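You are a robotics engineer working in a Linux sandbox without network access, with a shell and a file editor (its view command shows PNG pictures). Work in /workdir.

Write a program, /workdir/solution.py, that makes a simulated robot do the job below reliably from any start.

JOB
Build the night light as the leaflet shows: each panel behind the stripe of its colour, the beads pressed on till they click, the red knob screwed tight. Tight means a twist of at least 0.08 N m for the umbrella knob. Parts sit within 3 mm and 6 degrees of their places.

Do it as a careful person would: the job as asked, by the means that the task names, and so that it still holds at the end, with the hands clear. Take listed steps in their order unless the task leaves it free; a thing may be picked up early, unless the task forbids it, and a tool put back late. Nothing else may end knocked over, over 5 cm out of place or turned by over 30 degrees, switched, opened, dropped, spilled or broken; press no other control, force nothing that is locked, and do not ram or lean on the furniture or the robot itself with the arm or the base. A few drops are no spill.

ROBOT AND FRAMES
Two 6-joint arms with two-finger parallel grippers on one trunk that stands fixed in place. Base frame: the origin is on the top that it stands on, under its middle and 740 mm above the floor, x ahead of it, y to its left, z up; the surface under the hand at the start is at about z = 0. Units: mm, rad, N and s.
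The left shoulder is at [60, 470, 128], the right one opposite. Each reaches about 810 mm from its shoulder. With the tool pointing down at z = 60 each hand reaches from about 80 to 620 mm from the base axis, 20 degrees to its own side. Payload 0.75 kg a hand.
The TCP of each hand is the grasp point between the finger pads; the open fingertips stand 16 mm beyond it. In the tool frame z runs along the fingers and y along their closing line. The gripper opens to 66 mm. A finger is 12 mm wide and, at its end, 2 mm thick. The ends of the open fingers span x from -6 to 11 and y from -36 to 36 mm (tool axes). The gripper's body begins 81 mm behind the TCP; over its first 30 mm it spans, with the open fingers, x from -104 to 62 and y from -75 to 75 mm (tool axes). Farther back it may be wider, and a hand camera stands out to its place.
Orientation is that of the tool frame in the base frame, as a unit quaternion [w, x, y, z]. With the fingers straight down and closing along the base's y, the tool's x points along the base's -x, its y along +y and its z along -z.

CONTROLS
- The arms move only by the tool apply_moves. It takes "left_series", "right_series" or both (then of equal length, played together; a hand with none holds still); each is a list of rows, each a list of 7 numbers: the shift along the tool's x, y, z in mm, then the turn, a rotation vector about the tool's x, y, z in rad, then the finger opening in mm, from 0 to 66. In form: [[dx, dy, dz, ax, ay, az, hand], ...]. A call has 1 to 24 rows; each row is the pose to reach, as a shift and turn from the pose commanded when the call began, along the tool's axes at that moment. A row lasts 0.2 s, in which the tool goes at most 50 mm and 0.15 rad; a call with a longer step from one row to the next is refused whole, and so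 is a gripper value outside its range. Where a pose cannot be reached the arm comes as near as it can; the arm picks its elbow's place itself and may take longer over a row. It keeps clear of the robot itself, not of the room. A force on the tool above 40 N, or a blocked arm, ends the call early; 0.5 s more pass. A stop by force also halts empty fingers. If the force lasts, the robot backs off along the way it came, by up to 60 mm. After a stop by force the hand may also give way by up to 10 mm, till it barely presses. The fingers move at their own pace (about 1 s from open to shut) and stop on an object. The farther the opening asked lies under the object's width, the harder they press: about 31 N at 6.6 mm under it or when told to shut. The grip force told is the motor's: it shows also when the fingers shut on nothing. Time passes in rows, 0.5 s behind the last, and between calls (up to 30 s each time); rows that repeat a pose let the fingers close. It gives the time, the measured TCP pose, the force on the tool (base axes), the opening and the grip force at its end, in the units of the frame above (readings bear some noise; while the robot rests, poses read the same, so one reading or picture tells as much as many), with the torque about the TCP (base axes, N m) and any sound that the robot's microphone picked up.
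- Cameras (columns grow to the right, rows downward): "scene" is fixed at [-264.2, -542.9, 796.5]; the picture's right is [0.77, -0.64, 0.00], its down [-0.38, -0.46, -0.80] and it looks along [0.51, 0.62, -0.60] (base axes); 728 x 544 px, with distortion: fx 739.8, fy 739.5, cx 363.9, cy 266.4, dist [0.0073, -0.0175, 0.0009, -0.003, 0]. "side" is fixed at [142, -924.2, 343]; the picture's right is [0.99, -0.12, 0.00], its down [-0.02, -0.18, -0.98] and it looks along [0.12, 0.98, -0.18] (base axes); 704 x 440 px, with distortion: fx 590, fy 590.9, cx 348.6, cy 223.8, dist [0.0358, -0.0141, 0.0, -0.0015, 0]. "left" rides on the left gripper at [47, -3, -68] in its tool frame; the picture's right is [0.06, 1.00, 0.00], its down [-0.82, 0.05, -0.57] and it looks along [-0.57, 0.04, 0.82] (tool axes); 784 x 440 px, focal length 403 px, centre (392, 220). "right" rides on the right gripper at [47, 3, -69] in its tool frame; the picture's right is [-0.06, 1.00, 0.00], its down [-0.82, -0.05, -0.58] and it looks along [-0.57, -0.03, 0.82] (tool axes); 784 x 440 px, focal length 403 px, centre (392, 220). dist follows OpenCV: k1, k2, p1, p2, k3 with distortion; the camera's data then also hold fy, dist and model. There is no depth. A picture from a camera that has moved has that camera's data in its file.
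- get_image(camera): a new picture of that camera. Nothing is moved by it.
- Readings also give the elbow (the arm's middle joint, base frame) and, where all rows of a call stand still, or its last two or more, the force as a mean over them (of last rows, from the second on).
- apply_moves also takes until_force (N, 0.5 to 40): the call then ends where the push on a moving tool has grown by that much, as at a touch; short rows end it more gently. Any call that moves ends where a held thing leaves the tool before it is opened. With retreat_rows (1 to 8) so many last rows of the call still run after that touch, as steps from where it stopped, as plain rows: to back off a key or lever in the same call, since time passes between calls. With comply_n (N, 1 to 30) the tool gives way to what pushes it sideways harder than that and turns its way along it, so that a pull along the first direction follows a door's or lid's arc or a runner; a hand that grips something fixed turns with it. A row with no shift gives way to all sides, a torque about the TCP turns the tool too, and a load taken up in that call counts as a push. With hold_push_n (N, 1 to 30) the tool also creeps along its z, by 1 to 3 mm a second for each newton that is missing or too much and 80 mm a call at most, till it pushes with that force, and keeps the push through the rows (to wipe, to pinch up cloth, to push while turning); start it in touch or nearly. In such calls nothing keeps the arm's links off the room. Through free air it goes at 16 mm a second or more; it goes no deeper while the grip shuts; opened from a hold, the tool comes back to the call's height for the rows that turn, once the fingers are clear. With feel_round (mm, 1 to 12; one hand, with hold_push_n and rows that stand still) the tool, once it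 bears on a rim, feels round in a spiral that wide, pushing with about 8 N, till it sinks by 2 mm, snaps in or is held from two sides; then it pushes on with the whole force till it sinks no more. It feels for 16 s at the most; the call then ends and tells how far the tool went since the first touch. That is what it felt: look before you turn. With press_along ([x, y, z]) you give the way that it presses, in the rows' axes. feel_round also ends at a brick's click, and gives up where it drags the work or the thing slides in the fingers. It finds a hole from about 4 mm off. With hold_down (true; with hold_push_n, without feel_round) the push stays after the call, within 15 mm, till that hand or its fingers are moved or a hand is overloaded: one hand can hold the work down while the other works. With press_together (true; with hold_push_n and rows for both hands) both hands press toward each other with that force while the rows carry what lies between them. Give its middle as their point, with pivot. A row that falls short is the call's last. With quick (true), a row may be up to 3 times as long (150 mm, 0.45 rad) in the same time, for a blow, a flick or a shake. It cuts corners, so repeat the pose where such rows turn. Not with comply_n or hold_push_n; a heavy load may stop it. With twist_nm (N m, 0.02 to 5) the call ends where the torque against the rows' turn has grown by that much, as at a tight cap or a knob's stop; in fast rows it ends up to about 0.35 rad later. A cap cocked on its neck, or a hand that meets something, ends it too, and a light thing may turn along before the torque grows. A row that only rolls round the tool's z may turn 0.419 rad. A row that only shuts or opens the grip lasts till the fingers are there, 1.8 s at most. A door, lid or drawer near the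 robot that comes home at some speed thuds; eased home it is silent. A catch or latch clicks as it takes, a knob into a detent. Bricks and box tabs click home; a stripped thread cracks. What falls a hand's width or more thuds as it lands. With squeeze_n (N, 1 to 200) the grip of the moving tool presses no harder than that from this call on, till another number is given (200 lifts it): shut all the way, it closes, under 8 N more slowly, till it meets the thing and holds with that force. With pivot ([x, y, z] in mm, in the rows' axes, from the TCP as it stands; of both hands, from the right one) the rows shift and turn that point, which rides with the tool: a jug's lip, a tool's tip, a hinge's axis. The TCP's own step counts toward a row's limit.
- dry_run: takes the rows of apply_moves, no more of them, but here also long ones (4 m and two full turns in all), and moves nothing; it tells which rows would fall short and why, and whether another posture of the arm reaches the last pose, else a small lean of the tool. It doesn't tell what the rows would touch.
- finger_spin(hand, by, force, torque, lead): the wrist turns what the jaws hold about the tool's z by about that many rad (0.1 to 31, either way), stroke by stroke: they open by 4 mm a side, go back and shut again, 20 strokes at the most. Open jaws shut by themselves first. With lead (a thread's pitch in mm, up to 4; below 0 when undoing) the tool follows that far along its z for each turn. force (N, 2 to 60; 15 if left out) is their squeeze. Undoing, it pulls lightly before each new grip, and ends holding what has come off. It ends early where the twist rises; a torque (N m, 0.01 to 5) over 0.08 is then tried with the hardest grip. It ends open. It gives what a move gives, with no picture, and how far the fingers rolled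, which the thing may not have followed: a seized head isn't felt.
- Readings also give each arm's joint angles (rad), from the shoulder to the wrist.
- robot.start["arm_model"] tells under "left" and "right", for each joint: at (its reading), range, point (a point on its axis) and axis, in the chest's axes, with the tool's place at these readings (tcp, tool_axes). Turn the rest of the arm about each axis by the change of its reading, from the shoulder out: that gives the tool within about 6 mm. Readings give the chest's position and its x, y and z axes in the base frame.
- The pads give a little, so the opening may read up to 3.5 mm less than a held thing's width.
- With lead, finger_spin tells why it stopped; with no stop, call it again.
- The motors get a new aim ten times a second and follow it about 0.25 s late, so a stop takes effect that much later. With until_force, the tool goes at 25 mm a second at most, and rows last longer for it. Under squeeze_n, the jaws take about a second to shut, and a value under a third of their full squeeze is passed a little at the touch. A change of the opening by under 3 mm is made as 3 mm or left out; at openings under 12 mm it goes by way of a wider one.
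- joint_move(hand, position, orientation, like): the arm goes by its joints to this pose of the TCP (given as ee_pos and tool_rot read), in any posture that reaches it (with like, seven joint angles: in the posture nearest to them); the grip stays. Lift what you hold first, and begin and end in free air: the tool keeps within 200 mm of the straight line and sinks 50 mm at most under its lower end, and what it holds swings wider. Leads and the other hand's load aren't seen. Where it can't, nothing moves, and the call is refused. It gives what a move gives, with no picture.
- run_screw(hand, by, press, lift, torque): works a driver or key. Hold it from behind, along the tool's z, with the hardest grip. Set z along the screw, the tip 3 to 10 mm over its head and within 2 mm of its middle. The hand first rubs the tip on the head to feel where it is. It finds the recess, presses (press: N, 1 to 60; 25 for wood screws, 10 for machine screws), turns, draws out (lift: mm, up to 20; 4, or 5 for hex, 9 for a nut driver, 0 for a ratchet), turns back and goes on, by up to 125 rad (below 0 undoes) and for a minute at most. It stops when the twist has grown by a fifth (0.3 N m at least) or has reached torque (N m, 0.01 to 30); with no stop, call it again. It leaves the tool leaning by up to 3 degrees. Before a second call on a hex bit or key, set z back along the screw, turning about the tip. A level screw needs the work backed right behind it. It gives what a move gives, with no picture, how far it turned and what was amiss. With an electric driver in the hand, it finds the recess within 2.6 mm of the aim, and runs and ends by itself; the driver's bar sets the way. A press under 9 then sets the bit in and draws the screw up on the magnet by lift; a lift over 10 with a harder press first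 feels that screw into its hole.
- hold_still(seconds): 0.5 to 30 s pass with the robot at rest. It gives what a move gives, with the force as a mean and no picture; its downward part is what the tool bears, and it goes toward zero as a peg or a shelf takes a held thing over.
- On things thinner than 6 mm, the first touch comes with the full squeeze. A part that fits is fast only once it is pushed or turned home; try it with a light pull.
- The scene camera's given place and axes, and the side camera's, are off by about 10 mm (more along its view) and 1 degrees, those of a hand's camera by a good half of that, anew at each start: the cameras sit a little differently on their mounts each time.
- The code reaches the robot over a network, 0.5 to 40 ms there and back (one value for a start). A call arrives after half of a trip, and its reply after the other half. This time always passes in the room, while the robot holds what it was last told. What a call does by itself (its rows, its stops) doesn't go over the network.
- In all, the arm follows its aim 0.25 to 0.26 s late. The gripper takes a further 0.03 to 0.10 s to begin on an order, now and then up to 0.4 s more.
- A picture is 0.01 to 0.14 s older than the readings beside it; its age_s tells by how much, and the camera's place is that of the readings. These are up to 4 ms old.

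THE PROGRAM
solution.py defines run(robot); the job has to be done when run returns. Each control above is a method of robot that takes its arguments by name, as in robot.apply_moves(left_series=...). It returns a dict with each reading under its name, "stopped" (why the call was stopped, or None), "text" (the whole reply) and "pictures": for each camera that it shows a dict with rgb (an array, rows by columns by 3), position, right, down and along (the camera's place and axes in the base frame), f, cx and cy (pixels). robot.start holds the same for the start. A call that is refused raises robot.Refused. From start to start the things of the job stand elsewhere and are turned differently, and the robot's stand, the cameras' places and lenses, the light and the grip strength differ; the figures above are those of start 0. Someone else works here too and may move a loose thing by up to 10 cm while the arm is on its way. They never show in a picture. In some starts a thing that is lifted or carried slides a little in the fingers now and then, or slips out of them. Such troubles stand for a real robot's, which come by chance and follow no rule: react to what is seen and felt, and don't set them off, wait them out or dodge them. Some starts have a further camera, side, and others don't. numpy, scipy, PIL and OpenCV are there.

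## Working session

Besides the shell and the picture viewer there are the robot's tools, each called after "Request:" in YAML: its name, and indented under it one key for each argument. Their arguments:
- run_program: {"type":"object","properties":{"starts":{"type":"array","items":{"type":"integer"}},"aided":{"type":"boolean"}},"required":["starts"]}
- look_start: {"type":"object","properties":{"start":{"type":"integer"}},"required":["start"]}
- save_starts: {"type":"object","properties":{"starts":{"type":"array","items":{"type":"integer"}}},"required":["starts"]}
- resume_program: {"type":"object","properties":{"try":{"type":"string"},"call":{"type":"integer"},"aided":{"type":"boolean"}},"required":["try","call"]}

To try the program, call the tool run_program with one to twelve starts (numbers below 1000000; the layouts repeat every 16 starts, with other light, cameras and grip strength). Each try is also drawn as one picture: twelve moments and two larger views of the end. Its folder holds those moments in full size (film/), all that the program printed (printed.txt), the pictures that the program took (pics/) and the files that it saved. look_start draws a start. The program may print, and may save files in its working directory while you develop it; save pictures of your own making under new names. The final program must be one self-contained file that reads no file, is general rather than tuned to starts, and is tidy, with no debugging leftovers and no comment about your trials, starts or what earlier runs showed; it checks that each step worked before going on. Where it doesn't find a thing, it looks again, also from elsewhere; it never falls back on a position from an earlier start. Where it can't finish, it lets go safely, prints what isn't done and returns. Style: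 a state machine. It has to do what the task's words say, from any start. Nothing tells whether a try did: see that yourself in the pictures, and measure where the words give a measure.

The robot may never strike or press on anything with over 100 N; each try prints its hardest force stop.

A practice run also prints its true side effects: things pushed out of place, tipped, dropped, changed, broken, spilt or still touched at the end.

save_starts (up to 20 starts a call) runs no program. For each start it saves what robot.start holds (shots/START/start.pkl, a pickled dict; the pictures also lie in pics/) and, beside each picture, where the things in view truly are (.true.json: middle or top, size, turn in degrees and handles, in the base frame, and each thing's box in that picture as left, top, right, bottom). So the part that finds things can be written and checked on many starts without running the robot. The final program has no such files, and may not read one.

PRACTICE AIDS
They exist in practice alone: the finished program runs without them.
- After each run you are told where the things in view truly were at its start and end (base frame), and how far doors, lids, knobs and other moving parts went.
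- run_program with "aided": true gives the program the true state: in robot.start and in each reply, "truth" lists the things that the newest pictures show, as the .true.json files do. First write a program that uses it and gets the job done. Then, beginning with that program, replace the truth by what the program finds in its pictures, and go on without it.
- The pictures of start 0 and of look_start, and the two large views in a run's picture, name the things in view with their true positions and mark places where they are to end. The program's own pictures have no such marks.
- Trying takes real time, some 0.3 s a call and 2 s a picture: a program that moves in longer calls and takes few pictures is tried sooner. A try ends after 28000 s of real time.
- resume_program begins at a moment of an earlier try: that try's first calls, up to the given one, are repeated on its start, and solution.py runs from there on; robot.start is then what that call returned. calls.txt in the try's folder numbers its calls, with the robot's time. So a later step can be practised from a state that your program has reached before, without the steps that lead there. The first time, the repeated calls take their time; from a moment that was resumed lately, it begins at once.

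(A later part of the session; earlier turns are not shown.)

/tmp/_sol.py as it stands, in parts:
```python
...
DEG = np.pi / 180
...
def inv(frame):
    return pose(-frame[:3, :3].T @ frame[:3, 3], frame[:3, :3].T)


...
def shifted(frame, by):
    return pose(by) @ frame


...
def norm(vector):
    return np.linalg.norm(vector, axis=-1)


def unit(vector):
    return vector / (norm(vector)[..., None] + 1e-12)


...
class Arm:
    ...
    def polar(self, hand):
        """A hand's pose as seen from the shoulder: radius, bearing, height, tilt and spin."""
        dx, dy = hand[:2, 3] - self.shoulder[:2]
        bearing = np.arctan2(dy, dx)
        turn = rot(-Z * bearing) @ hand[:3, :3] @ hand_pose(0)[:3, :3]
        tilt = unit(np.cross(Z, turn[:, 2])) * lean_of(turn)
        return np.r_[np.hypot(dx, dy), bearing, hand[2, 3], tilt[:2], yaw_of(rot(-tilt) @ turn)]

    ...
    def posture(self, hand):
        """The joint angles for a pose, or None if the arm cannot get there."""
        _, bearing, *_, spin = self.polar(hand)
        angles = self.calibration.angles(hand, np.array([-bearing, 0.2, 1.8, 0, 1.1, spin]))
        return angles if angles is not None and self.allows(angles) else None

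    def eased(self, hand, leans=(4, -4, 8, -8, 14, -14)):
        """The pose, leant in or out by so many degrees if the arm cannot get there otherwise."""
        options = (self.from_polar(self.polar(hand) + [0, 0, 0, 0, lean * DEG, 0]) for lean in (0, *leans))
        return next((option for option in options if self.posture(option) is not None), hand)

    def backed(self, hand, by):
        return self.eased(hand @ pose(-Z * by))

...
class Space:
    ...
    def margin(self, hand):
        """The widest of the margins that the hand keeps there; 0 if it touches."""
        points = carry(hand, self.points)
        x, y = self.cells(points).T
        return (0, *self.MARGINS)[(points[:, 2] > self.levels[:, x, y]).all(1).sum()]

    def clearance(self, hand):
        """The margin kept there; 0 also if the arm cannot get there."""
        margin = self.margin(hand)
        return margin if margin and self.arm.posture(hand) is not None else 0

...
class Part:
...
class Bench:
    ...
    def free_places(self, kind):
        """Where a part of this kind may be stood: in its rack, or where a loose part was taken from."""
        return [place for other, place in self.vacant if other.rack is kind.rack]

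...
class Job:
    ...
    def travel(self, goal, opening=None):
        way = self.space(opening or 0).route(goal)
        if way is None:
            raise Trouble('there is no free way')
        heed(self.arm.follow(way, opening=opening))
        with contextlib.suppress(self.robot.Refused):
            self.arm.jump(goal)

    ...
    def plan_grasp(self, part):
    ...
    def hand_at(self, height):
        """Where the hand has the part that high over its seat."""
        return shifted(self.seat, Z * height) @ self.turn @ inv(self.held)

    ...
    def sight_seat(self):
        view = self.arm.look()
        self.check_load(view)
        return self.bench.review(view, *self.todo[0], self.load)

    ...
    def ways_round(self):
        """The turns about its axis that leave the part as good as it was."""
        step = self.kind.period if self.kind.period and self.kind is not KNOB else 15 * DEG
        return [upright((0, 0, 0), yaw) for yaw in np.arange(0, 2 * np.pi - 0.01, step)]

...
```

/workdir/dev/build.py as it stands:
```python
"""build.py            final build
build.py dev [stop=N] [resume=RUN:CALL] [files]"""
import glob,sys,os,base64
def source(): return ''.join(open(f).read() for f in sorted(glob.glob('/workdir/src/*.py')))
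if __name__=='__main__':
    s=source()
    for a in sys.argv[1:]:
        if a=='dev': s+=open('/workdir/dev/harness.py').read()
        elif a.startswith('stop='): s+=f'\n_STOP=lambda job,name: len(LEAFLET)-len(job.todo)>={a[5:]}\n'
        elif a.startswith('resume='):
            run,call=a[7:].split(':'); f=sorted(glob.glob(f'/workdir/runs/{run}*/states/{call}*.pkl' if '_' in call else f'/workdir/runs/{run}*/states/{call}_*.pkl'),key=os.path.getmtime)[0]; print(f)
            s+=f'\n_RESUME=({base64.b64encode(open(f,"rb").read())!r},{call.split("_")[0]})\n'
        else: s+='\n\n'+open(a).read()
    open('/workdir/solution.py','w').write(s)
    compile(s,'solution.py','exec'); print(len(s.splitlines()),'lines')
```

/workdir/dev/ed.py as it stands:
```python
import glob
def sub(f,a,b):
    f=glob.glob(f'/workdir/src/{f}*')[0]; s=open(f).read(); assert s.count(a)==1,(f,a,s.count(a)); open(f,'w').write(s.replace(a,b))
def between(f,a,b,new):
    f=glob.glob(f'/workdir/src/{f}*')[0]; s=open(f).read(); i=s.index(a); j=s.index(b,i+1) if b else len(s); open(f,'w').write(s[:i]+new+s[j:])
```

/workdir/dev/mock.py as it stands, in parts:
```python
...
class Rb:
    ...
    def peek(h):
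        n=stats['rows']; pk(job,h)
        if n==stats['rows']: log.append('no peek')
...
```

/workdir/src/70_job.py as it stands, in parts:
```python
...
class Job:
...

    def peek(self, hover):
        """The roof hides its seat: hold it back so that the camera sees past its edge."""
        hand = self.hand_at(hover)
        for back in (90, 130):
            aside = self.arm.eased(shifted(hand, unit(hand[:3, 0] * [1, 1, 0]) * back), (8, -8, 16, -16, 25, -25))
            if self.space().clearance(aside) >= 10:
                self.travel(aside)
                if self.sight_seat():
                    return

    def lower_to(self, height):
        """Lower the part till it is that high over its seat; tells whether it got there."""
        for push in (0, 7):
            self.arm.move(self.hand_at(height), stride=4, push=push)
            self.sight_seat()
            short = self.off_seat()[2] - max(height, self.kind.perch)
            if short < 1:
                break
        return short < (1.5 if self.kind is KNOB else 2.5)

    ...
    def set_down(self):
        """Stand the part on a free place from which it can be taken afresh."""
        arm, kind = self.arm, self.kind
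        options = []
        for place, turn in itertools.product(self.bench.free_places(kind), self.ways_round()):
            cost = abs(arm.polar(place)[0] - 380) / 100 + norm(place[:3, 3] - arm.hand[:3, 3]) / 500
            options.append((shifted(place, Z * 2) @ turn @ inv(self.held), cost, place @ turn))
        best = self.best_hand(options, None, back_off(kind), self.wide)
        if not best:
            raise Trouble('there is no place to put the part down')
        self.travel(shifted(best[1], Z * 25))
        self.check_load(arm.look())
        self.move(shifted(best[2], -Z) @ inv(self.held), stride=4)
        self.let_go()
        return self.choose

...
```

```bash
cd /workdir; for s in 39 40 42 44; do echo "# $s"; awk '/^== .* bring roof/{p=1} /^== .* advance roof/{exit} p{print}' runs/022_start$s/trace.txt | grep -v check_load | cut -c1-170; done
```

```text
# 39
== 310 t=357 real=460 bring roof 0
  move#311 travel x3 to [301.2 190.5 163.5] err [-0.29 -1.23 -0.61  0.11 -0.05  0.13] F [ 2.7 -4.9  0.9] gap 22.8 off [-0.26 -1.18 30.39]
    fit#313 review other v1 s0.00 n0 [0. 0. 0. 0. 0. 0.]
== 313 t=363 real=467 line_up roof 0
  move#314 line_up x1 to [301.2 190.5 157.5] err [-1.17  1.23 -0.97  0.16  0.29 -0.07] F [ 0.9 -0.1  2. ] gap 22.8 off [-1.3   1.3  24.02]
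  move#315 line_up x1 to [301.2 190.5 152. ] err [-1.31  0.87 -0.48  0.2   0.4  -0.1 ] F [-0.5  0.5  2.4] gap 22.8 off [-1.49  0.96 19.  ]
    fit#316 review other v1 s0.00 n0 [0. 0. 0. 0. 0. 0.]
  move#317 line_up x1 to [301.2 190.5 157.5] err [-0.47  0.2  -0.45 -0.16  0.04  0.24] F [ 1.4 -0.6 -3.9] gap 22.8 off [-0.48  0.14 24.55]
  move#318 line_up x1 to [301.2 190.5 152. ] err [-0.02  0.84 -1.46  0.13  0.09  0.2 ] F [ 0.7 -1.4  1.7] gap 22.8 off [-0.05  0.9  18.04]
    fit#319 review other v1 s0.00 n0 [0. 0. 0. 0. 0. 0.]
== 319 t=366 real=472 insert roof 0
  move#320 lower_to x1 to [301.2 190.5 144.5] err [ 0.01  0.15 -0.6   0.03  0.09 -0.01] F [-0.9  0.4  2.4] gap 22.8 off [-0.03  0.16 11.4 ]
    fit#321 review other v1 s0.00 n0 [0. 0. 0. 0. 0. 0.]
  move#322 lower_to x1 to [301.2 190.5 131.5] err [-0.43 -0.5   1.56 -0.19  0.03 -0.36] F [-0.3  0.5  4.5] gap 22.8 off [-0.45 -0.59  0.56]
    fit#323 review other v1 s0.94 n117 [-0.58  0.07  0.95  0.08  0.03  0.11]
== 323 t=369 real=477 release roof 0
  move#324 release x1 to [301.  189.9 133.3] err [-0.35 -0.06 -0.31  0.06  0.01 -0.43] F [-2.4  1.5 -0.9] gap 22.8 off [-0.27 -0.29 -0.04]
  move#326 release x1 to [286.4 203.6 167.9] err [ 0.48 -2.05  1.36 -0.31 -0.07 -0.03] F [ 0.8 -0.1 -5. ] gap 42.8
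== 326 t=372 real=481 inspect roof 0
    fit#327 review other v1 s0.94 n118 [-0.33  0.06  1.17 -0.09  0.12 -0.17]
    fit#327 locate_over roof v1 s0.89 n256 [-0.14 -0.53  0.04 -0.08 -0.05  0.64]
    fit#327 locate_over roof v1 s0.90 n257 [-0.14 -0.53  0.04 -0.08 -0.05  0.64]
# 40
== 288 t=314 real=424 bring roof 0
  move#289 travel x3 to [300.  183.7 164.2] err [-0.79  0.14 -1.13  0.4   0.31  0.29] F [ 3.  -5.  -0.3] gap 22.8 off [-0.93  0.31 29.88]
    fit#291 review other v1 s0.00 n0 [0. 0. 0. 0. 0. 0.]
== 291 t=321 real=432 line_up roof 0
  move#292 line_up x1 to [300.  183.7 158.2] err [-0.39  0.85  0.39 -0.01 -0.02 -0.2 ] F [ 0.4 -0.9  2.7] gap 22.8 off [-0.37  0.85 25.39]
  move#293 line_up x1 to [300.  183.7 152.7] err [-0.67  0.27 -1.03  0.04  0.11 -0.17] F [ 0.4 -0.6  1.5] gap 22.8 off [-0.71  0.29 18.47]
    fit#294 review other v1 s0.00 n0 [0. 0. 0. 0. 0. 0.]
== 294 t=322 real=434 insert roof 0
  move#295 lower_to x1 to [300.  183.7 145.2] err [-0.44  0.38  0.16  0.11  0.07 -0.05] F [1.1 0.2 1.5] gap 22.8 off [-0.47  0.43 12.16]
    fit#296 review other v1 s0.00 n0 [0. 0. 0. 0. 0. 0.]
  move#297 lower_to x1 to [300.  183.7 132.2] err [-0.01 -1.01  0.64 -0.07 -0.16 -0.22] F [-0.5  1.1  4.6] gap 22.8 off [ 0.06 -1.04 -0.36]
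    fit#298 review other v1 s0.79 n118 [-0.12  0.29  0.97  0.22 -0.07  0.02]
== 298 t=325 real=440 release roof 0
  move#299 release x1 to [300.  182.2 132.9] err [ 0.01  0.32 -0.11  0.04 -0.13 -0.1 ] F [-1.3  0.6  0.6] gap 22.8 off [ 0.23 -0.05 -0.08]
  move#301 release x1 to [285.4 196.6 167.4] err [ 0.1   0.32 -0.28  0.16 -0.07 -0.17] F [-0.1 -0.9 -4.4] gap 42.7
== 301 t=328 real=443 inspect roof 0
    fit#302 review other v1 s0.94 n122 [-0.22  0.6   1.46  0.31 -0.07  0.17]
    fit#302 locate_over roof v1 s0.91 n250 [ 0.46 -0.61 -0.4  -0.04 -0.04 -0.1 ]
    fit#302 locate_over roof v1 s0.92 n250 [-0.53  0.38  0.59 -0.04 -0.05 -0.1 ]
# 42
== 298 t=326 real=414 bring roof 0
  move#299 travel x3 to [294.2 178.4 166.3] err [-0.06 -0.38 -0.73  0.13  0.13  0.06] F [ 4.1 -5.5 -0.1] gap 22.7 off [-0.13 -0.32 30.27]
    fit#301 review other v1 s0.00 n0 [0. 0. 0. 0. 0. 0.]
== 301 t=333 real=422 line_up roof 0
  move#302 line_up x1 to [294.2 178.4 160.3] err [-0.65 -0.37 -0.33  0.17  0.11 -0.09] F [ 0.2 -0.5  1.5] gap 22.7 off [-0.7  -0.29 24.67]
  move#303 line_up x1 to [294.2 178.4 154.8] err [-0.55  0.01 -0.35  0.33  0.15 -0.02] F [-0.1 -0.1  1.8] gap 22.7 off [-0.62  0.17 19.16]
    fit#304 review other v1 s0.00 n0 [0. 0. 0. 0. 0. 0.]
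== 304 t=334 real=424 insert roof 0
  move#305 lower_to x1 to [294.2 178.4 147.3] err [-0.42 -0.06 -0.61  0.1   0.09 -0.11] F [-0.1 -0.2  3. ] gap 22.7 off [-0.46 -0.01 11.39]
    fit#306 review other v1 s0.00 n0 [0. 0. 0. 0. 0. 0.]
  move#307 lower_to x1 to [294.2 178.4 134.3] err [ 0.67 -0.24  1.27  0.07 -0.03  0.13] F [-0.3 -0.9  5.7] gap 22.7 off [ 0.69 -0.21  0.27]
    fit#308 review other v1 s0.74 n118 [-0.04 -0.53  0.75 -0.3  -0.01  0.31]
== 308 t=337 real=429 release roof 0
  move#309 release x1 to [294.7 178.2 135.5] err [ 0.15 -0.25 -0.05 -0.02  0.02 -0.05] F [ 0.1 -1.2  1.1] gap 22.7 off [0.58 0.17 0.12]
  move#311 release x1 to [285.2 188.  173. ] err [-0.48 -0.12  0.7  -0.16  0.02 -0.22] F [ 0.6 -0.1 -4. ] gap 42.6
== 311 t=340 real=433 inspect roof 0
    fit#312 review other v1 s0.91 n123 [-0.06 -0.32  1.24 -0.25 -0.16 -0.12]
    fit#312 locate_over roof v1 s0.93 n232 [0.43 0.56 0.2  0.   0.02 0.17]
    fit#312 locate_over roof v1 s0.93 n232 [ 0.42 -0.44 -0.79  0.    0.02  0.17]
# 44
== 309 t=339 real=470 bring roof 0
  move#310 travel x3 to [245.2 252.9 161.6] err [-0.17 -1.06 -1.05 -0.03 -0.04 -0.35] F [ 3.7 -4.5  1.1] gap 22.8 off [-65.16  61.17  29.95]
    fit#312 review other v1 s0.90 n72 [ 0.56 -0.88  0.45 -0.01  0.01  0.04]
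  move#313 travel x3 to [312.2 190.  160.8] err [-1.02  1.11 -0.75 -0.11 -0.1  -0.02] F [-3.2  4.1 -2.7] gap 22.8 off [-0.99  1.07 30.24]
    fit#315 review other v1 s0.00 n0 [-0.  0.  0.  0.  0.  0.]
== 315 t=348 real=482 line_up roof 0
  move#316 line_up x1 to [312.2 190.  154.8] err [ 0.04  0.21 -0.07  0.01 -0.03 -0.05] F [ 0.5 -1.   2.3] gap 22.8 off [ 0.05  0.21 24.93]
  move#317 line_up x1 to [312.2 190.  149.3] err [ 0.49  0.1  -1.08  0.01 -0.02 -0.11] F [ 1.  -0.3  1.5] gap 22.8 off [ 0.5   0.1  18.42]
    fit#318 review other v1 s0.00 n0 [-0.  0.  0.  0.  0.  0.]
== 318 t=350 real=485 insert roof 0
  move#319 lower_to x1 to [312.2 190.  141.8] err [-0.07  0.26  0.12 -0.03 -0.02 -0.16] F [ 0.  -0.1  3. ] gap 22.8 off [-0.06  0.25 12.12]
    fit#320 review other v1 s0.00 n0 [-0.  0.  0.  0.  0.  0.]
  move#321 lower_to x1 to [312.2 190.  128.8] err [-0.09  0.48  1.24 -0.   -0.13 -0.12] F [0.4 0.4 6.4] gap 22.8 off [-0.04  0.48  0.24]
    fit#322 review other v1 s0.60 n120 [ 0.41 -0.    0.54 -0.2  -0.32 -0.34]
== 322 t=352 real=491 release roof 0
  move#323 release x1 to [311.9 190.5 130.3] err [ 0.31  0.   -0.28 -0.02  0.03 -0.02] F [ 1.  -1.7 -1.2] gap 22.8 off [ 0.75 -0.41  0.14]
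  move#325 release x1 to [306.2 194.2 170.9] err [-0.16  0.29 -0.1   0.01  0.06  0.08] F [ 0.9 -0.7 -4.6] gap 42.8
== 325 t=356 real=497 inspect roof 0
    fit#326 review other v1 s0.55 n123 [ 0.13 -0.27  0.56 -0.07 -0.18 -0.2 ]
    fit#326 locate_over roof v1 s0.90 n221 [-0.65  0.02  0.74  0.02  0.11 -0.01]
    fit#326 locate_over roof v1 s0.90 n221 [ 0.35  0.02  0.74  0.02  0.12 -0.01]
```

```bash
cd /workdir/dev; python3 - <<'E'
from ed import *
between('70','    def peek(self, hover):','    def lower_to','''    def peek(self, hover):
        """The roof hides its seat: hold it back so that the camera sees past its edge."""
        hand, space = self.hand_at(hover), self.space()
        for back, up in ((90, 0), (90, 25), (130, 25)):
            aside = self.arm.eased(shifted(hand, unit(hand[:3, 0] * [1, 1, 0]) * back + Z * up))
            if space.clearance(aside) >= 10:
                self.travel(aside)
                if self.sight_seat():
                    return

''')
sub('70','''        for place, turn in itertools.product(self.bench.free_places(kind), self.ways_round()):
            cost = abs(arm.polar(place)[0] - 380) / 100 + norm(place[:3, 3] - arm.hand[:3, 3]) / 500
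            options.append((shifted(place, Z * 2) @ turn @ inv(self.held), cost, place @ turn))
''','''        for place in self.bench.free_places(kind):
            if again := self.plan_grasp(Part(kind, place)):
                options += [(shifted(place, Z * 2) @ turn @ inv(self.held), 3 * again[0], place @ turn) for turn in self.ways_round()]
''')
E
export OMP_NUM_THREADS=1 OPENBLAS_NUM_THREADS=1; (python3 mock.py 0 14 4 1:1 2:1 3:1 5:1 6:1 7:1 > /tmp/a.txt &  python3 mock.py 8:1 9:1 10:1 11:1 12:1 13:1 14:1 15:1 0:1 > /tmp/b.txt; wait); cat /tmp/a.txt /tmp/b.txt | cut -c1-600
```

```text
0 0 rows 874 80s ['no peek', 'set_down knob', 'knob, set_down: there is no free way @[258. -86.]', 'set_down knob', 'knob, set_down: there is no free way @[258. -86.]', 'set_down knob', 'knob, set_down: there is no free way @[258. -86.]', 'set_down knob', 'knob, set_down: there is no free way @[258. -86.]', 'Not done: knob @[258. -86.]']
14 0 rows 885 71s ['set_down knob', 'knob, set_down: there is no free way @[101.  82.]', 'set_down knob', 'knob, set_down: there is no free way @[101.  82.]', 'set_down knob', 'knob, set_down: there is no free way @[101.  82.]', 'set_down knob', 'knob, set_down: there is no free way @[101.  82.]', 'Not done: knob @[101.  82.]']
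4 0 rows 939 45s []
1 1 rows 906 52s ['nobead']
2 1 rows 956 61s ['set_down knob']
3 1 rows 936 55s []
5 1 rows 934 54s ['set_down knob']
6 1 rows 942 37s []
7 1 rows 921 40s []
8 1 rows 897 60s ['no peek']
9 1 rows 941 66s ['set_down knob']
10 1 rows 937 59s []
11 1 rows 959 69s ['set_down knob']
12 1 rows 921 54s []
13 1 rows 945 57s ['set_down knob']
14 1 rows 940 51s []
15 1 rows 916 42s []
0 1 rows 890 51s ['set_down knob', 'knob, set_down: there is no free way @[ 287. -102.]', 'set_down knob', 'knob, set_down: there is no free way @[ 287. -102.]', 'set_down knob', 'knob, set_down: there is no free way @[ 287. -102.]', 'set_down knob', 'knob, set_down: there is no free way @[ 287. -102.]', 'Not done: knob @[ 287. -102.]']
```

```bash
cd /workdir/dev; export OMP_NUM_THREADS=1 OPENBLAS_NUM_THREADS=1; cat > /tmp/p.py <<'E'
s=open('/workdir/dev/mock.py').read()
s=s.replace("        if w:\n","        if w is None: log.append(f'noway from {(arm.polar(arm.hand)*[1,1/DEG,1,1/DEG,1/DEG,1/DEG]).round()} m{s.margin(arm.hand)} to {(arm.polar(goal)*[1,1/DEG,1,1/DEG,1/DEG,1/DEG]).round()} m{s.margin(goal)} {arm.posture(goal)}')\n        if w:\n")
open('/workdir/dev/mock.py','w').write(s)
E
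python3 /tmp/p.py; (python3 mock.py 0 > /tmp/a.txt &  python3 mock.py 14 > /tmp/b.txt; wait); cat /tmp/a.txt /tmp/b.txt | cut -c1-500
```

```text
0 0 rows 874 52s ['no peek', 'set_down knob', 'noway from [588. -70.  45.  -1. -10.  -3.] m10 to [234. -80.  50.  -0. -10.  -2.] m10 None', 'knob, set_down: there is no free way @[258. -86.]', 'set_down knob', 'noway from [588. -70.  55.  -1. -10.  -3.] m10 to [234. -80.  50.  -0. -10.  -2.] m10 None', 'knob, set_down: there is no free way @[258. -86.]', 'set_down knob', 'noway from [588. -70.  65.  -1. -10.  -3.] m10 to [234. -80.  50.  -0. -10.  -2.] m10 None', 'knob, set_down: there is no fre
14 0 rows 885 49s ['set_down knob', 'noway from [390. -84.  45.  -9.  -4. -68.] m6 to [211. -70.  50.  -6.  -8. -41.] m10 None', 'knob, set_down: there is no free way @[101.  82.]', 'set_down knob', 'noway from [390. -84.  55.  -9.  -4. -68.] m6 to [211. -70.  50.  -6.  -8. -41.] m10 None', 'knob, set_down: there is no free way @[101.  82.]', 'set_down knob', 'noway from [390. -84.  65.  -9.  -4. -68.] m6 to [211. -70.  50.  -6.  -8. -41.] m10 None', 'knob, set_down: there is no free way @[101. 
```

```bash
cd /workdir/dev; python3 - <<'E'
from ed import *
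sub('70','''                options += [(shifted(place, Z * 2) @ turn @ inv(self.held), 3 * again[0], place @ turn) for turn in self.ways_round()]
''','''                cost = 3 * again[0] + abs(arm.polar(place)[0] - 400) / 50
                options += [(shifted(place, Z * 2) @ turn @ inv(self.held), cost, place @ turn) for turn in self.ways_round()]
''')
sub('70','self.travel(shifted(best[1], Z * 25))\n        self.check_load','self.travel(arm.backed(best[1], 25))\n        self.check_load')
E
export OMP_NUM_THREADS=1 OPENBLAS_NUM_THREADS=1; (python3 mock.py 0 0:1 1:2 2:2 3:2 4:2 5:2 6:2 > /tmp/a.txt &  python3 mock.py 14 7:2 8:2 9:2 10:2 11:2 12:2 13:2 > /tmp/b.txt; wait); cat /tmp/a.txt /tmp/b.txt | cut -c1-500; cd ..; python3 dev/build.py dev
```

```text
0 0 rows 928 39s ['no peek', 'set_down knob']
0 1 rows 952 41s ['set_down knob']
1 2 rows 920 38s ['nobead', 'set_down knob']
2 2 rows 983 39s ['set_down knob']
3 2 rows 932 35s []
4 2 rows 985 39s ['set_down knob']
5 2 rows 965 40s ['set_down knob']
6 2 rows 942 37s []
14 0 rows 945 41s ['set_down knob']
7 2 rows 939 41s []
8 2 rows 906 38s []
9 2 rows 936 38s []
10 2 rows 926 38s []
11 2 rows 945 41s ['set_down knob']
12 2 rows 920 34s []
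13 2 rows 915 37s []
1993 lines
```

Request:
run_program:
  starts: [45,46,47,48,49,50]

```text
start 45: the program ran to its end; ended at 739 s after 506 calls; force stops 0; side effects: none; picture: runs/023_start45/film.png
truly, at the start (base frame, mm): battery light middle [118.0, 90.0, 21.0], turned -102.0 degrees; corner post middle [222.0, 315.0, 64.0], turned -90.0 degrees; corner post middle [274.0, 315.0, 64.0], turned -90.0 degrees; corner post middle [326.0, 315.0, 64.0], turned -90.0 degrees; corner post middle [378.0, 315.0, 64.0], turned -90.0 degrees; side panel middle [321.0, 410.0, 48.0], turned -90.0 degrees; side panel middle [237.0, 410.0, 48.0], turned -90.0 degrees; side panel middle [363.0, 410.0, 48.0], turned -90.0 degrees; side panel middle [279.0, 410.0, 48.0], turned -90.0 degrees; roof plate middle [334.0, 5.0, 15.0], turned -107.0 degrees; cap bead middle [110.0, 261.0, 9.0], turned 42.0 degrees; cap bead middle [180.0, 282.0, 9.0], turned 27.0 degrees; cap bead middle [156.0, 209.0, 9.0], turned -70.0 degrees; cap bead middle [195.0, 229.0, 9.0], turned -119.0 degrees; umbrella knob middle [199.0, 49.0, 18.0], turned -153.0 degrees; paint case middle [310.0, -445.0, 26.0], turned -90.0 degrees
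truly, at the end (base frame, mm): battery light middle [300.0, 184.0, 26.0], turned -72.0 degrees; corner post middle [343.0, 226.0, 66.0], turned -92.0 degrees; corner post middle [259.0, 228.0, 66.0], turned -91.0 degrees; corner post middle [257.0, 144.0, 66.0], turned 179.0 degrees; corner post middle [341.0, 142.0, 66.0], turned -91.0 degrees; side panel middle [300.0, 227.0, 63.0], turned 178.0 degrees; side panel middle [298.0, 143.0, 63.0], turned -2.0 degrees; side panel middle [258.0, 186.0, 63.0], turned -92.0 degrees; roof plate middle [299.0, 185.0, 123.0], turned -91.0 degrees; cap bead middle [343.0, 226.0, 123.0], turned 69.0 degrees; cap bead middle [257.0, 144.0, 123.0], turned 101.0 degrees; cap bead middle [259.0, 228.0, 123.0], turned -42.0 degrees; cap bead middle [341.0, 142.0, 123.0], turned -120.0 degrees; umbrella knob middle [299.0, 185.0, 147.0], turned -137.0 degrees; paint case middle [310.0, -445.0, 26.0], turned -90.0 degrees; leaflet middle [619.0, -465.0, 133.0], turned -90.0 degrees
The night light is built.
left 0 calls 506 sim 739.1 real 904

start 46: the program ran to its end; ended at 1134 s after 700 calls; force stops 7, the hardest at 59 N; side effects: none; picture: runs/023_start46/film.png
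truly, at the start (base frame, mm): battery light middle [164.0, 52.0, 21.0], turned 84.0 degrees; corner post middle [222.0, 315.0, 64.0], turned -90.0 degrees; corner post middle [274.0, 315.0, 64.0], turned -90.0 degrees; corner post middle [326.0, 315.0, 64.0], turned -90.0 degrees; corner post middle [378.0, 315.0, 64.0], turned -90.0 degrees; side panel middle [321.0, 410.0, 48.0], turned -90.0 degrees; side panel middle [237.0, 410.0, 48.0], turned -90.0 degrees; side panel middle [363.0, 410.0, 48.0], turned -90.0 degrees; side panel middle [279.0, 410.0, 48.0], turned -90.0 degrees; roof plate middle [337.0, -57.0, 15.0], turned -115.0 degrees; cap bead middle [133.0, 271.0, 9.0], turned -143.0 degrees; cap bead middle [178.0, 335.0, 9.0], turned -163.0 degrees; cap bead middle [189.0, 254.0, 9.0], turned -43.0 degrees; cap bead middle [263.0, 66.0, 9.0], turned -108.0 degrees; umbrella knob middle [101.0, 82.0, 18.0], turned 8.0 degrees; night light base middle [300.0, 185.0, 9.0], turned -90.0 degrees
truly, at the end (base frame, mm): battery light middle [299.0, 185.0, 26.0], turned 118.0 degrees; corner post middle [343.0, 226.0, 66.0], turned -91.0 degrees; corner post middle [189.0, 217.0, 16.0], turned -91.0 degrees; corner post middle [257.0, 144.0, 66.0], turned -91.0 degrees; corner post middle [341.0, 142.0, 66.0], turned -90.0 degrees; side panel middle [342.0, 184.0, 63.0], turned 88.0 degrees; side panel middle [276.0, 268.0, 19.0], turned -88.0 degrees; side panel middle [299.0, 143.0, 63.0], turned -2.0 degrees; side panel middle [256.0, 187.0, 63.0], turned -88.0 degrees; roof plate middle [300.0, 185.0, 123.0], turned -92.0 degrees; cap bead middle [343.0, 226.0, 123.0], turned -113.0 degrees; cap bead middle [257.0, 144.0, 123.0], turned -74.0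 degrees; cap bead middle [341.0, 142.0, 123.0], turned 17.0 degrees; cap bead middle [261.0, 227.0, 123.0], turned -93.0 degrees; umbrella knob middle [300.0, 185.0, 147.0], turned 74.0 degrees; paint case middle [310.0, -445.0, 26.0], turned -90.0 degrees
bead, take: the move was stopped (stopped in row 3 (left hand): the force on the tool passed its limit at 45 N (the readings are from after the stop); the commanded pose is now the measured one)
bead, take: the move was stopped (stopped in row 3 (left hand): the force on the tool passed its limit at 47 N (the readings are from after the stop); the commanded pose is now the measured one)
bead, take: the move was stopped (stopped in row 3 (left hand): the force on the tool passed its limit at 48 N (the readings are from after the stop); the commanded pose is now the measured one)
bead, take: the move was stopped (stopped in row 4 (left hand): the force on the tool passed its limit at 46 N (the readings are from after the stop); the commanded pose is now the measured one)
bead, take: the move was stopped (stopped in row 4 (left hand): the force on the tool passed its limit at 59 N (the readings are from after the stop); the commanded pose is now the measured one)
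bead, take: the move was stopped (stopped in row 3 (left hand): the force on the tool passed its limit at 56 N (the readings are from after the stop); the commanded pose is now the measured one)
bead, take: the move was stopped (stopped in row 3 (left hand): the force on the tool passed its limit at 42 N (the readings are from after the stop); the commanded pose is now the measured one)
Not done: a bead did not click.
left 0 calls 700 sim 1133.8 real 1355

start 47: the program ran to its end; ended at 740 s after 633 calls; force stops 0; side effects: none; picture: runs/023_start47/film.png
truly, at the start (base frame, mm): battery light middle [131.0, 175.0, 21.0], turned -53.0 degrees; corner post middle [222.0, 315.0, 64.0], turned -90.0 degrees; corner post middle [274.0, 315.0, 64.0], turned -90.0 degrees; corner post middle [326.0, 315.0, 64.0], turned -90.0 degrees; corner post middle [378.0, 315.0, 64.0], turned -90.0 degrees; side panel middle [321.0, 410.0, 48.0], turned -90.0 degrees; side panel middle [237.0, 410.0, 48.0], turned -90.0 degrees; side panel middle [363.0, 410.0, 48.0], turned -90.0 degrees; side panel middle [279.0, 410.0, 48.0], turned -90.0 degrees; roof plate middle [365.0, -27.0, 15.0], turned 67.0 degrees; cap bead middle [158.0, 304.0, 9.0], turned -77.0 degrees; cap bead middle [186.0, 249.0, 9.0], turned -109.0 degrees; cap bead middle [202.0, 165.0, 9.0], turned -96.0 degrees; cap bead middle [263.0, 81.0, 9.0], turned 7.0 degrees; umbrella knob middle [193.0, 65.0, 18.0], turned 151.0 degrees; paint case middle [310.0, -445.0, 26.0], turned -90.0 degrees
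truly, at the end (base frame, mm): battery light middle [300.0, 186.0, 26.0], turned -24.0 degrees; corner post middle [342.0, 234.0, 78.0], turned -91.0 degrees; corner post middle [257.0, 237.0, 78.0], turned -92.0 degrees; corner post middle [253.0, 152.0, 78.0], turned -92.0 degrees; corner post middle [338.0, 150.0, 78.0], turned -92.0 degrees; side panel middle [340.0, 192.0, 63.0], turned 87.0 degrees; side panel middle [300.0, 235.0, 63.0], turned -2.0 degrees; side panel middle [296.0, 151.0, 63.0], turned -2.0 degrees; side panel middle [255.0, 195.0, 63.0], turned -93.0 degrees; roof plate middle [298.0, 193.0, 135.0], turned 88.0 degrees; cap bead middle [341.0, 233.0, 135.0], turned -45.0 degrees; cap bead middle [257.0, 237.0, 135.0], turned -36.0 degrees; cap bead middle [338.0, 150.0, 135.0], turned -83.0 degrees; cap bead middle [254.0, 152.0, 135.0], turned 20.0 degrees; umbrella knob middle [298.0, 193.0, 163.0], turned 90.0 degrees; paint case middle [310.0, -445.0, 26.0], turned -90.0 degrees
knob, screw: the knob is not to be seen on the stud
knob, inspect: the part does not sit right
knob, insert: the part does not go in
knob, set_down: there is no place to put the part down
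knob, set_down: there is no place to put the part down
Not done: knob
left 1 calls 633 sim 739.6 real 991

start 48: the program ran to its end; ended at 836 s after 554 calls; force stops 0; side effects: none; picture: runs/023_start48/film.png
truly, at the start (base frame, mm): battery light middle [147.0, 48.0, 21.0], turned -29.0 degrees; corner post middle [222.0, 315.0, 64.0], turned -90.0 degrees; corner post middle [274.0, 315.0, 64.0], turned -90.0 degrees; corner post middle [326.0, 315.0, 64.0], turned -90.0 degrees; corner post middle [378.0, 315.0, 64.0], turned -90.0 degrees; side panel middle [321.0, 410.0, 48.0], turned -90.0 degrees; side panel middle [237.0, 410.0, 48.0], turned -90.0 degrees; side panel middle [363.0, 410.0, 48.0], turned -90.0 degrees; side panel middle [279.0, 410.0, 48.0], turned -90.0 degrees; roof plate middle [434.0, -50.0, 15.0], turned 43.0 degrees; cap bead middle [99.0, 237.0, 9.0], turned -3.0 degrees; cap bead middle [157.0, 247.0, 9.0], turned -117.0 degrees; cap bead middle [152.0, 171.0, 9.0], turned -55.0 degrees; cap bead middle [269.0, 21.0, 9.0], turned -111.0 degrees; umbrella knob middle [258.0, -86.0, 18.0], turned -98.0 degrees; paint case middle [310.0, -445.0, 26.0], turned -90.0 degrees
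truly, at the end (base frame, mm): battery light middle [300.0, 186.0, 26.0], turned 0.0 degrees; corner post middle [342.0, 227.0, 66.0], turned -91.0 degrees; corner post middle [258.0, 228.0, 66.0], turned -90.0 degrees; corner post middle [257.0, 144.0, 66.0], turned -90.0 degrees; corner post middle [341.0, 143.0, 66.0], turned -89.0 degrees; side panel middle [342.0, 185.0, 63.0], turned 89.0 degrees; side panel middle [300.0, 227.0, 63.0], turned -1.0 degrees; side panel middle [298.0, 143.0, 63.0], turned -1.0 degrees; side panel middle [258.0, 187.0, 63.0], turned -91.0 degrees; roof plate middle [299.0, 186.0, 123.0], turned 89.0 degrees; cap bead middle [258.0, 228.0, 123.0], turned 27.0 degrees; cap bead middle [341.0, 143.0, 123.0], turned -26.0 degrees; cap bead middle [257.0, 144.0, 123.0], turned -40.0 degrees; cap bead middle [342.0, 227.0, 123.0], turned -98.0 degrees; umbrella knob middle [299.0, 186.0, 147.0], turned -76.0 degrees; paint case middle [310.0, -445.0, 26.0], turned -90.0 degrees
The night light is built.
left 0 calls 554 sim 835.5 real 978

start 49: the program ran to its end; ended at 760 s after 541 calls; force stops 0; side effects: none; picture: runs/023_start49/film.png
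truly, at the start (base frame, mm): battery light middle [105.0, 133.0, 21.0], turned 27.0 degrees; corner post middle [222.0, 315.0, 64.0], turned -90.0 degrees; corner post middle [274.0, 315.0, 64.0], turned -90.0 degrees; corner post middle [326.0, 315.0, 64.0], turned -90.0 degrees; corner post middle [378.0, 315.0, 64.0], turned -90.0 degrees; side panel middle [321.0, 410.0, 48.0], turned -90.0 degrees; side panel middle [237.0, 410.0, 48.0], turned -90.0 degrees; side panel middle [363.0, 410.0, 48.0], turned -90.0 degrees; side panel middle [279.0, 410.0, 48.0], turned -90.0 degrees; roof plate middle [386.0, -17.0, 15.0], turned 90.0 degrees; cap bead middle [155.0, 296.0, 9.0], turned -121.0 degrees; cap bead middle [178.0, 250.0, 9.0], turned 36.0 degrees; cap bead middle [182.0, 87.0, 9.0], turned -100.0 degrees; cap bead middle [165.0, 202.0, 9.0], turned 27.0 degrees; umbrella knob middle [161.0, -38.0, 18.0], turned -102.0 degrees; paint case middle [310.0, -445.0, 26.0], turned -90.0 degrees
truly, at the end (base frame, mm): battery light middle [300.0, 185.0, 26.0], turned 71.0 degrees; corner post middle [343.0, 226.0, 66.0], turned -89.0 degrees; corner post middle [259.0, 228.0, 66.0], turned -89.0 degrees; corner post middle [257.0, 144.0, 66.0], turned -91.0 degrees; corner post middle [341.0, 142.0, 66.0], turned -91.0 degrees; side panel middle [342.0, 184.0, 63.0], turned 89.0 degrees; side panel middle [301.0, 227.0, 63.0], turned -1.0 degrees; side panel middle [299.0, 143.0, 63.0], turned -2.0 degrees; side panel middle [258.0, 186.0, 63.0], turned -91.0 degrees; roof plate middle [300.0, 185.0, 123.0], turned 89.0 degrees; cap bead middle [343.0, 226.0, 123.0], turned -91.0 degrees; cap bead middle [341.0, 142.0, 123.0], turned 126.0 degrees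; cap bead middle [257.0, 144.0, 123.0], turned -85.0 degrees; cap bead middle [259.0, 228.0, 123.0], turned 120.0 degrees; umbrella knob middle [300.0, 185.0, 147.0], turned -61.0 degrees; paint case middle [310.0, -445.0, 26.0], turned -90.0 degrees
The night light is built.
left 0 calls 541 sim 760.0 real 913

start 50: the program ran to its end; ended at 1030 s after 557 calls; force stops 0; side effects: none; picture: runs/023_start50/film.png
truly, at the start (base frame, mm): battery light middle [209.0, 111.0, 21.0], turned 148.0 degrees; corner post middle [222.0, 365.0, 64.0], turned -90.0 degrees; corner post middle [274.0, 365.0, 64.0], turned -90.0 degrees; corner post middle [326.0, 365.0, 64.0], turned -90.0 degrees; corner post middle [378.0, 365.0, 64.0], turned -90.0 degrees; side panel middle [321.0, 460.0, 48.0], turned -90.0 degrees; side panel middle [237.0, 460.0, 48.0], turned -90.0 degrees; side panel middle [363.0, 460.0, 48.0], turned -90.0 degrees; side panel middle [279.0, 460.0, 48.0], turned -90.0 degrees; roof plate middle [350.0, 13.0, 15.0], turned 24.0 degrees; cap bead middle [127.0, 343.0, 9.0], turned 121.0 degrees; cap bead middle [196.0, 266.0, 9.0], turned -102.0 degrees; cap bead middle [145.0, 197.0, 9.0], turned -96.0 degrees; cap bead middle [140.0, 259.0, 9.0], turned 72.0 degrees; umbrella knob middle [136.0, 40.0, 18.0], turned -103.0 degrees; paint case middle [310.0, -395.0, 26.0], turned -90.0 degrees
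truly, at the end (base frame, mm): battery light middle [300.0, 235.0, 26.0], turned 178.0 degrees; corner post middle [343.0, 276.0, 66.0], turned -91.0 degrees; corner post middle [259.0, 278.0, 66.0], turned -91.0 degrees; corner post middle [257.0, 194.0, 66.0], turned -91.0 degrees; corner post middle [341.0, 192.0, 66.0], turned -91.0 degrees; side panel middle [342.0, 234.0, 63.0], turned 88.0 degrees; side panel middle [302.0, 277.0, 63.0], turned -2.0 degrees; side panel middle [300.0, 193.0, 63.0], turned 178.0 degrees; side panel middle [258.0, 236.0, 63.0], turned -92.0 degrees; roof plate middle [300.0, 235.0, 123.0], turned -1.0 degrees; cap bead middle [257.0, 194.0, 123.0], turned 134.0 degrees; cap bead middle [341.0, 192.0, 123.0], turned -102.0 degrees; cap bead middle [343.0, 276.0, 123.0], turned -52.0 degrees; cap bead middle [259.0, 278.0, 123.0], turned 101.0 degrees; umbrella knob middle [300.0, 235.0, 147.0], turned -62.0 degrees; paint case middle [310.0, -395.0, 26.0], turned -90.0 degrees
The night light is built.
left 0 calls 557 sim 1030.4 real 1090
```

```bash
cd /workdir; cat > dev/brief.sh <<'E'
#!/bin/bash
# brief.sh run from to : trace between calls, without in-hand fits that changed nothing
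awk -v a=$2 -v b=$3 '/^== /{n=$2} n>=a && n<b{print}' /workdir/runs/$1*/trace.txt | grep -v -e 'fit#[0-9]* sway' | cut -c1-${4:-175}
E
chmod +x dev/brief.sh; grep -e '^==' -e '>>' runs/023_start46/trace.txt | awk '/^==/{printf "%s:%s ", $2,$5; if($5=="advance")print $6,$7,$8} />>/{print "\n" substr($0,1,90)}'
```

```text
0:start 33:choose 33:approach 36:take 44:bring 47:line_up 50:insert 59:inspect 60:advance light 0 
60:choose 60:approach 63:take 71:bring 74:line_up 80:insert 89:inspect 90:advance post 0 
90:choose 90:approach 93:take 101:bring 104:line_up 116:insert 125:inspect 126:advance post 1 
126:choose 126:approach 129:take 137:bring 140:line_up 143:insert 152:inspect 153:advance post 2 
153:choose 153:approach 156:take 164:bring 167:line_up 173:insert 184:inspect 185:advance post 3 
185:choose 185:approach 188:take 196:bring 200:line_up 203:insert 218:inspect 219:advance blue panel 0
219:choose 219:approach 222:take 230:bring 233:line_up 245:insert 262:inspect 263:advance green panel 1
263:choose 263:approach 266:take 274:bring 277:line_up 283:insert 296:inspect 297:advance yellow panel 2
297:choose 297:approach 300:take 308:bring 311:line_up 317:insert 330:inspect 331:advance pink panel 3
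331:choose 331:approach 334:take 343:bring 349:line_up 352:insert 361:inspect 362:advance roof 0 
362:choose 362:approach 365:take 373:bring 376:line_up 382:insert 393:inspect 394:press 402:advance bead 0 
402:choose 402:approach 405:take 414:bring 417:line_up 420:insert 429:inspect 430:press 440:inspect 441:press 451:inspect 452:press 462:inspect 463:press 463:advance bead 1 
463:choose 463:approach 467:take 475:bring 478:line_up 481:insert 490:inspect 491:press 499:advance bead 2 
499:choose 499:approach 502:take 
  >> bead, take: the move was stopped (stopped in row 3 (left hand): the force on the tool
503:recover 504:choose 504:seek 509:choose 509:approach 514:take 
  >> bead, take: the move was stopped (stopped in row 3 (left hand): the force on the tool
515:recover 516:choose 516:seek 521:choose 521:approach 526:take 
  >> bead, take: the move was stopped (stopped in row 3 (left hand): the force on the tool
527:recover 528:choose 528:seek 533:choose 533:approach 538:take 
  >> bead, take: the move was stopped (stopped in row 4 (left hand): the force on the tool
541:recover 542:choose 542:seek 547:choose 547:approach 552:take 
  >> bead, take: the move was stopped (stopped in row 4 (left hand): the force on the tool
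555:recover 556:choose 556:seek 561:choose 561:approach 566:take 
  >> bead, take: the move was stopped (stopped in row 3 (left hand): the force on the tool
569:recover 570:choose 570:seek 575:choose 575:approach 580:take 
  >> bead, take: the move was stopped (stopped in row 3 (left hand): the force on the tool
583:recover 584:choose 584:seek 589:choose 589:approach 594:take 603:bring 606:line_up 609:insert 618:inspect 619:press 628:advance bead 3 
628:choose 628:approach 631:take 640:bring 640:set_down 647:choose 647:approach 650:take 659:bring 662:line_up 665:insert 669:screw 671:regrip 674:screw 676:regrip 679:screw 681:regrip 684:screw 688:advance knob 0 
688:finish 
  >> Not done: a bead did not click.

  >> left 0 calls 700 sim 1133.8 real 1355
```

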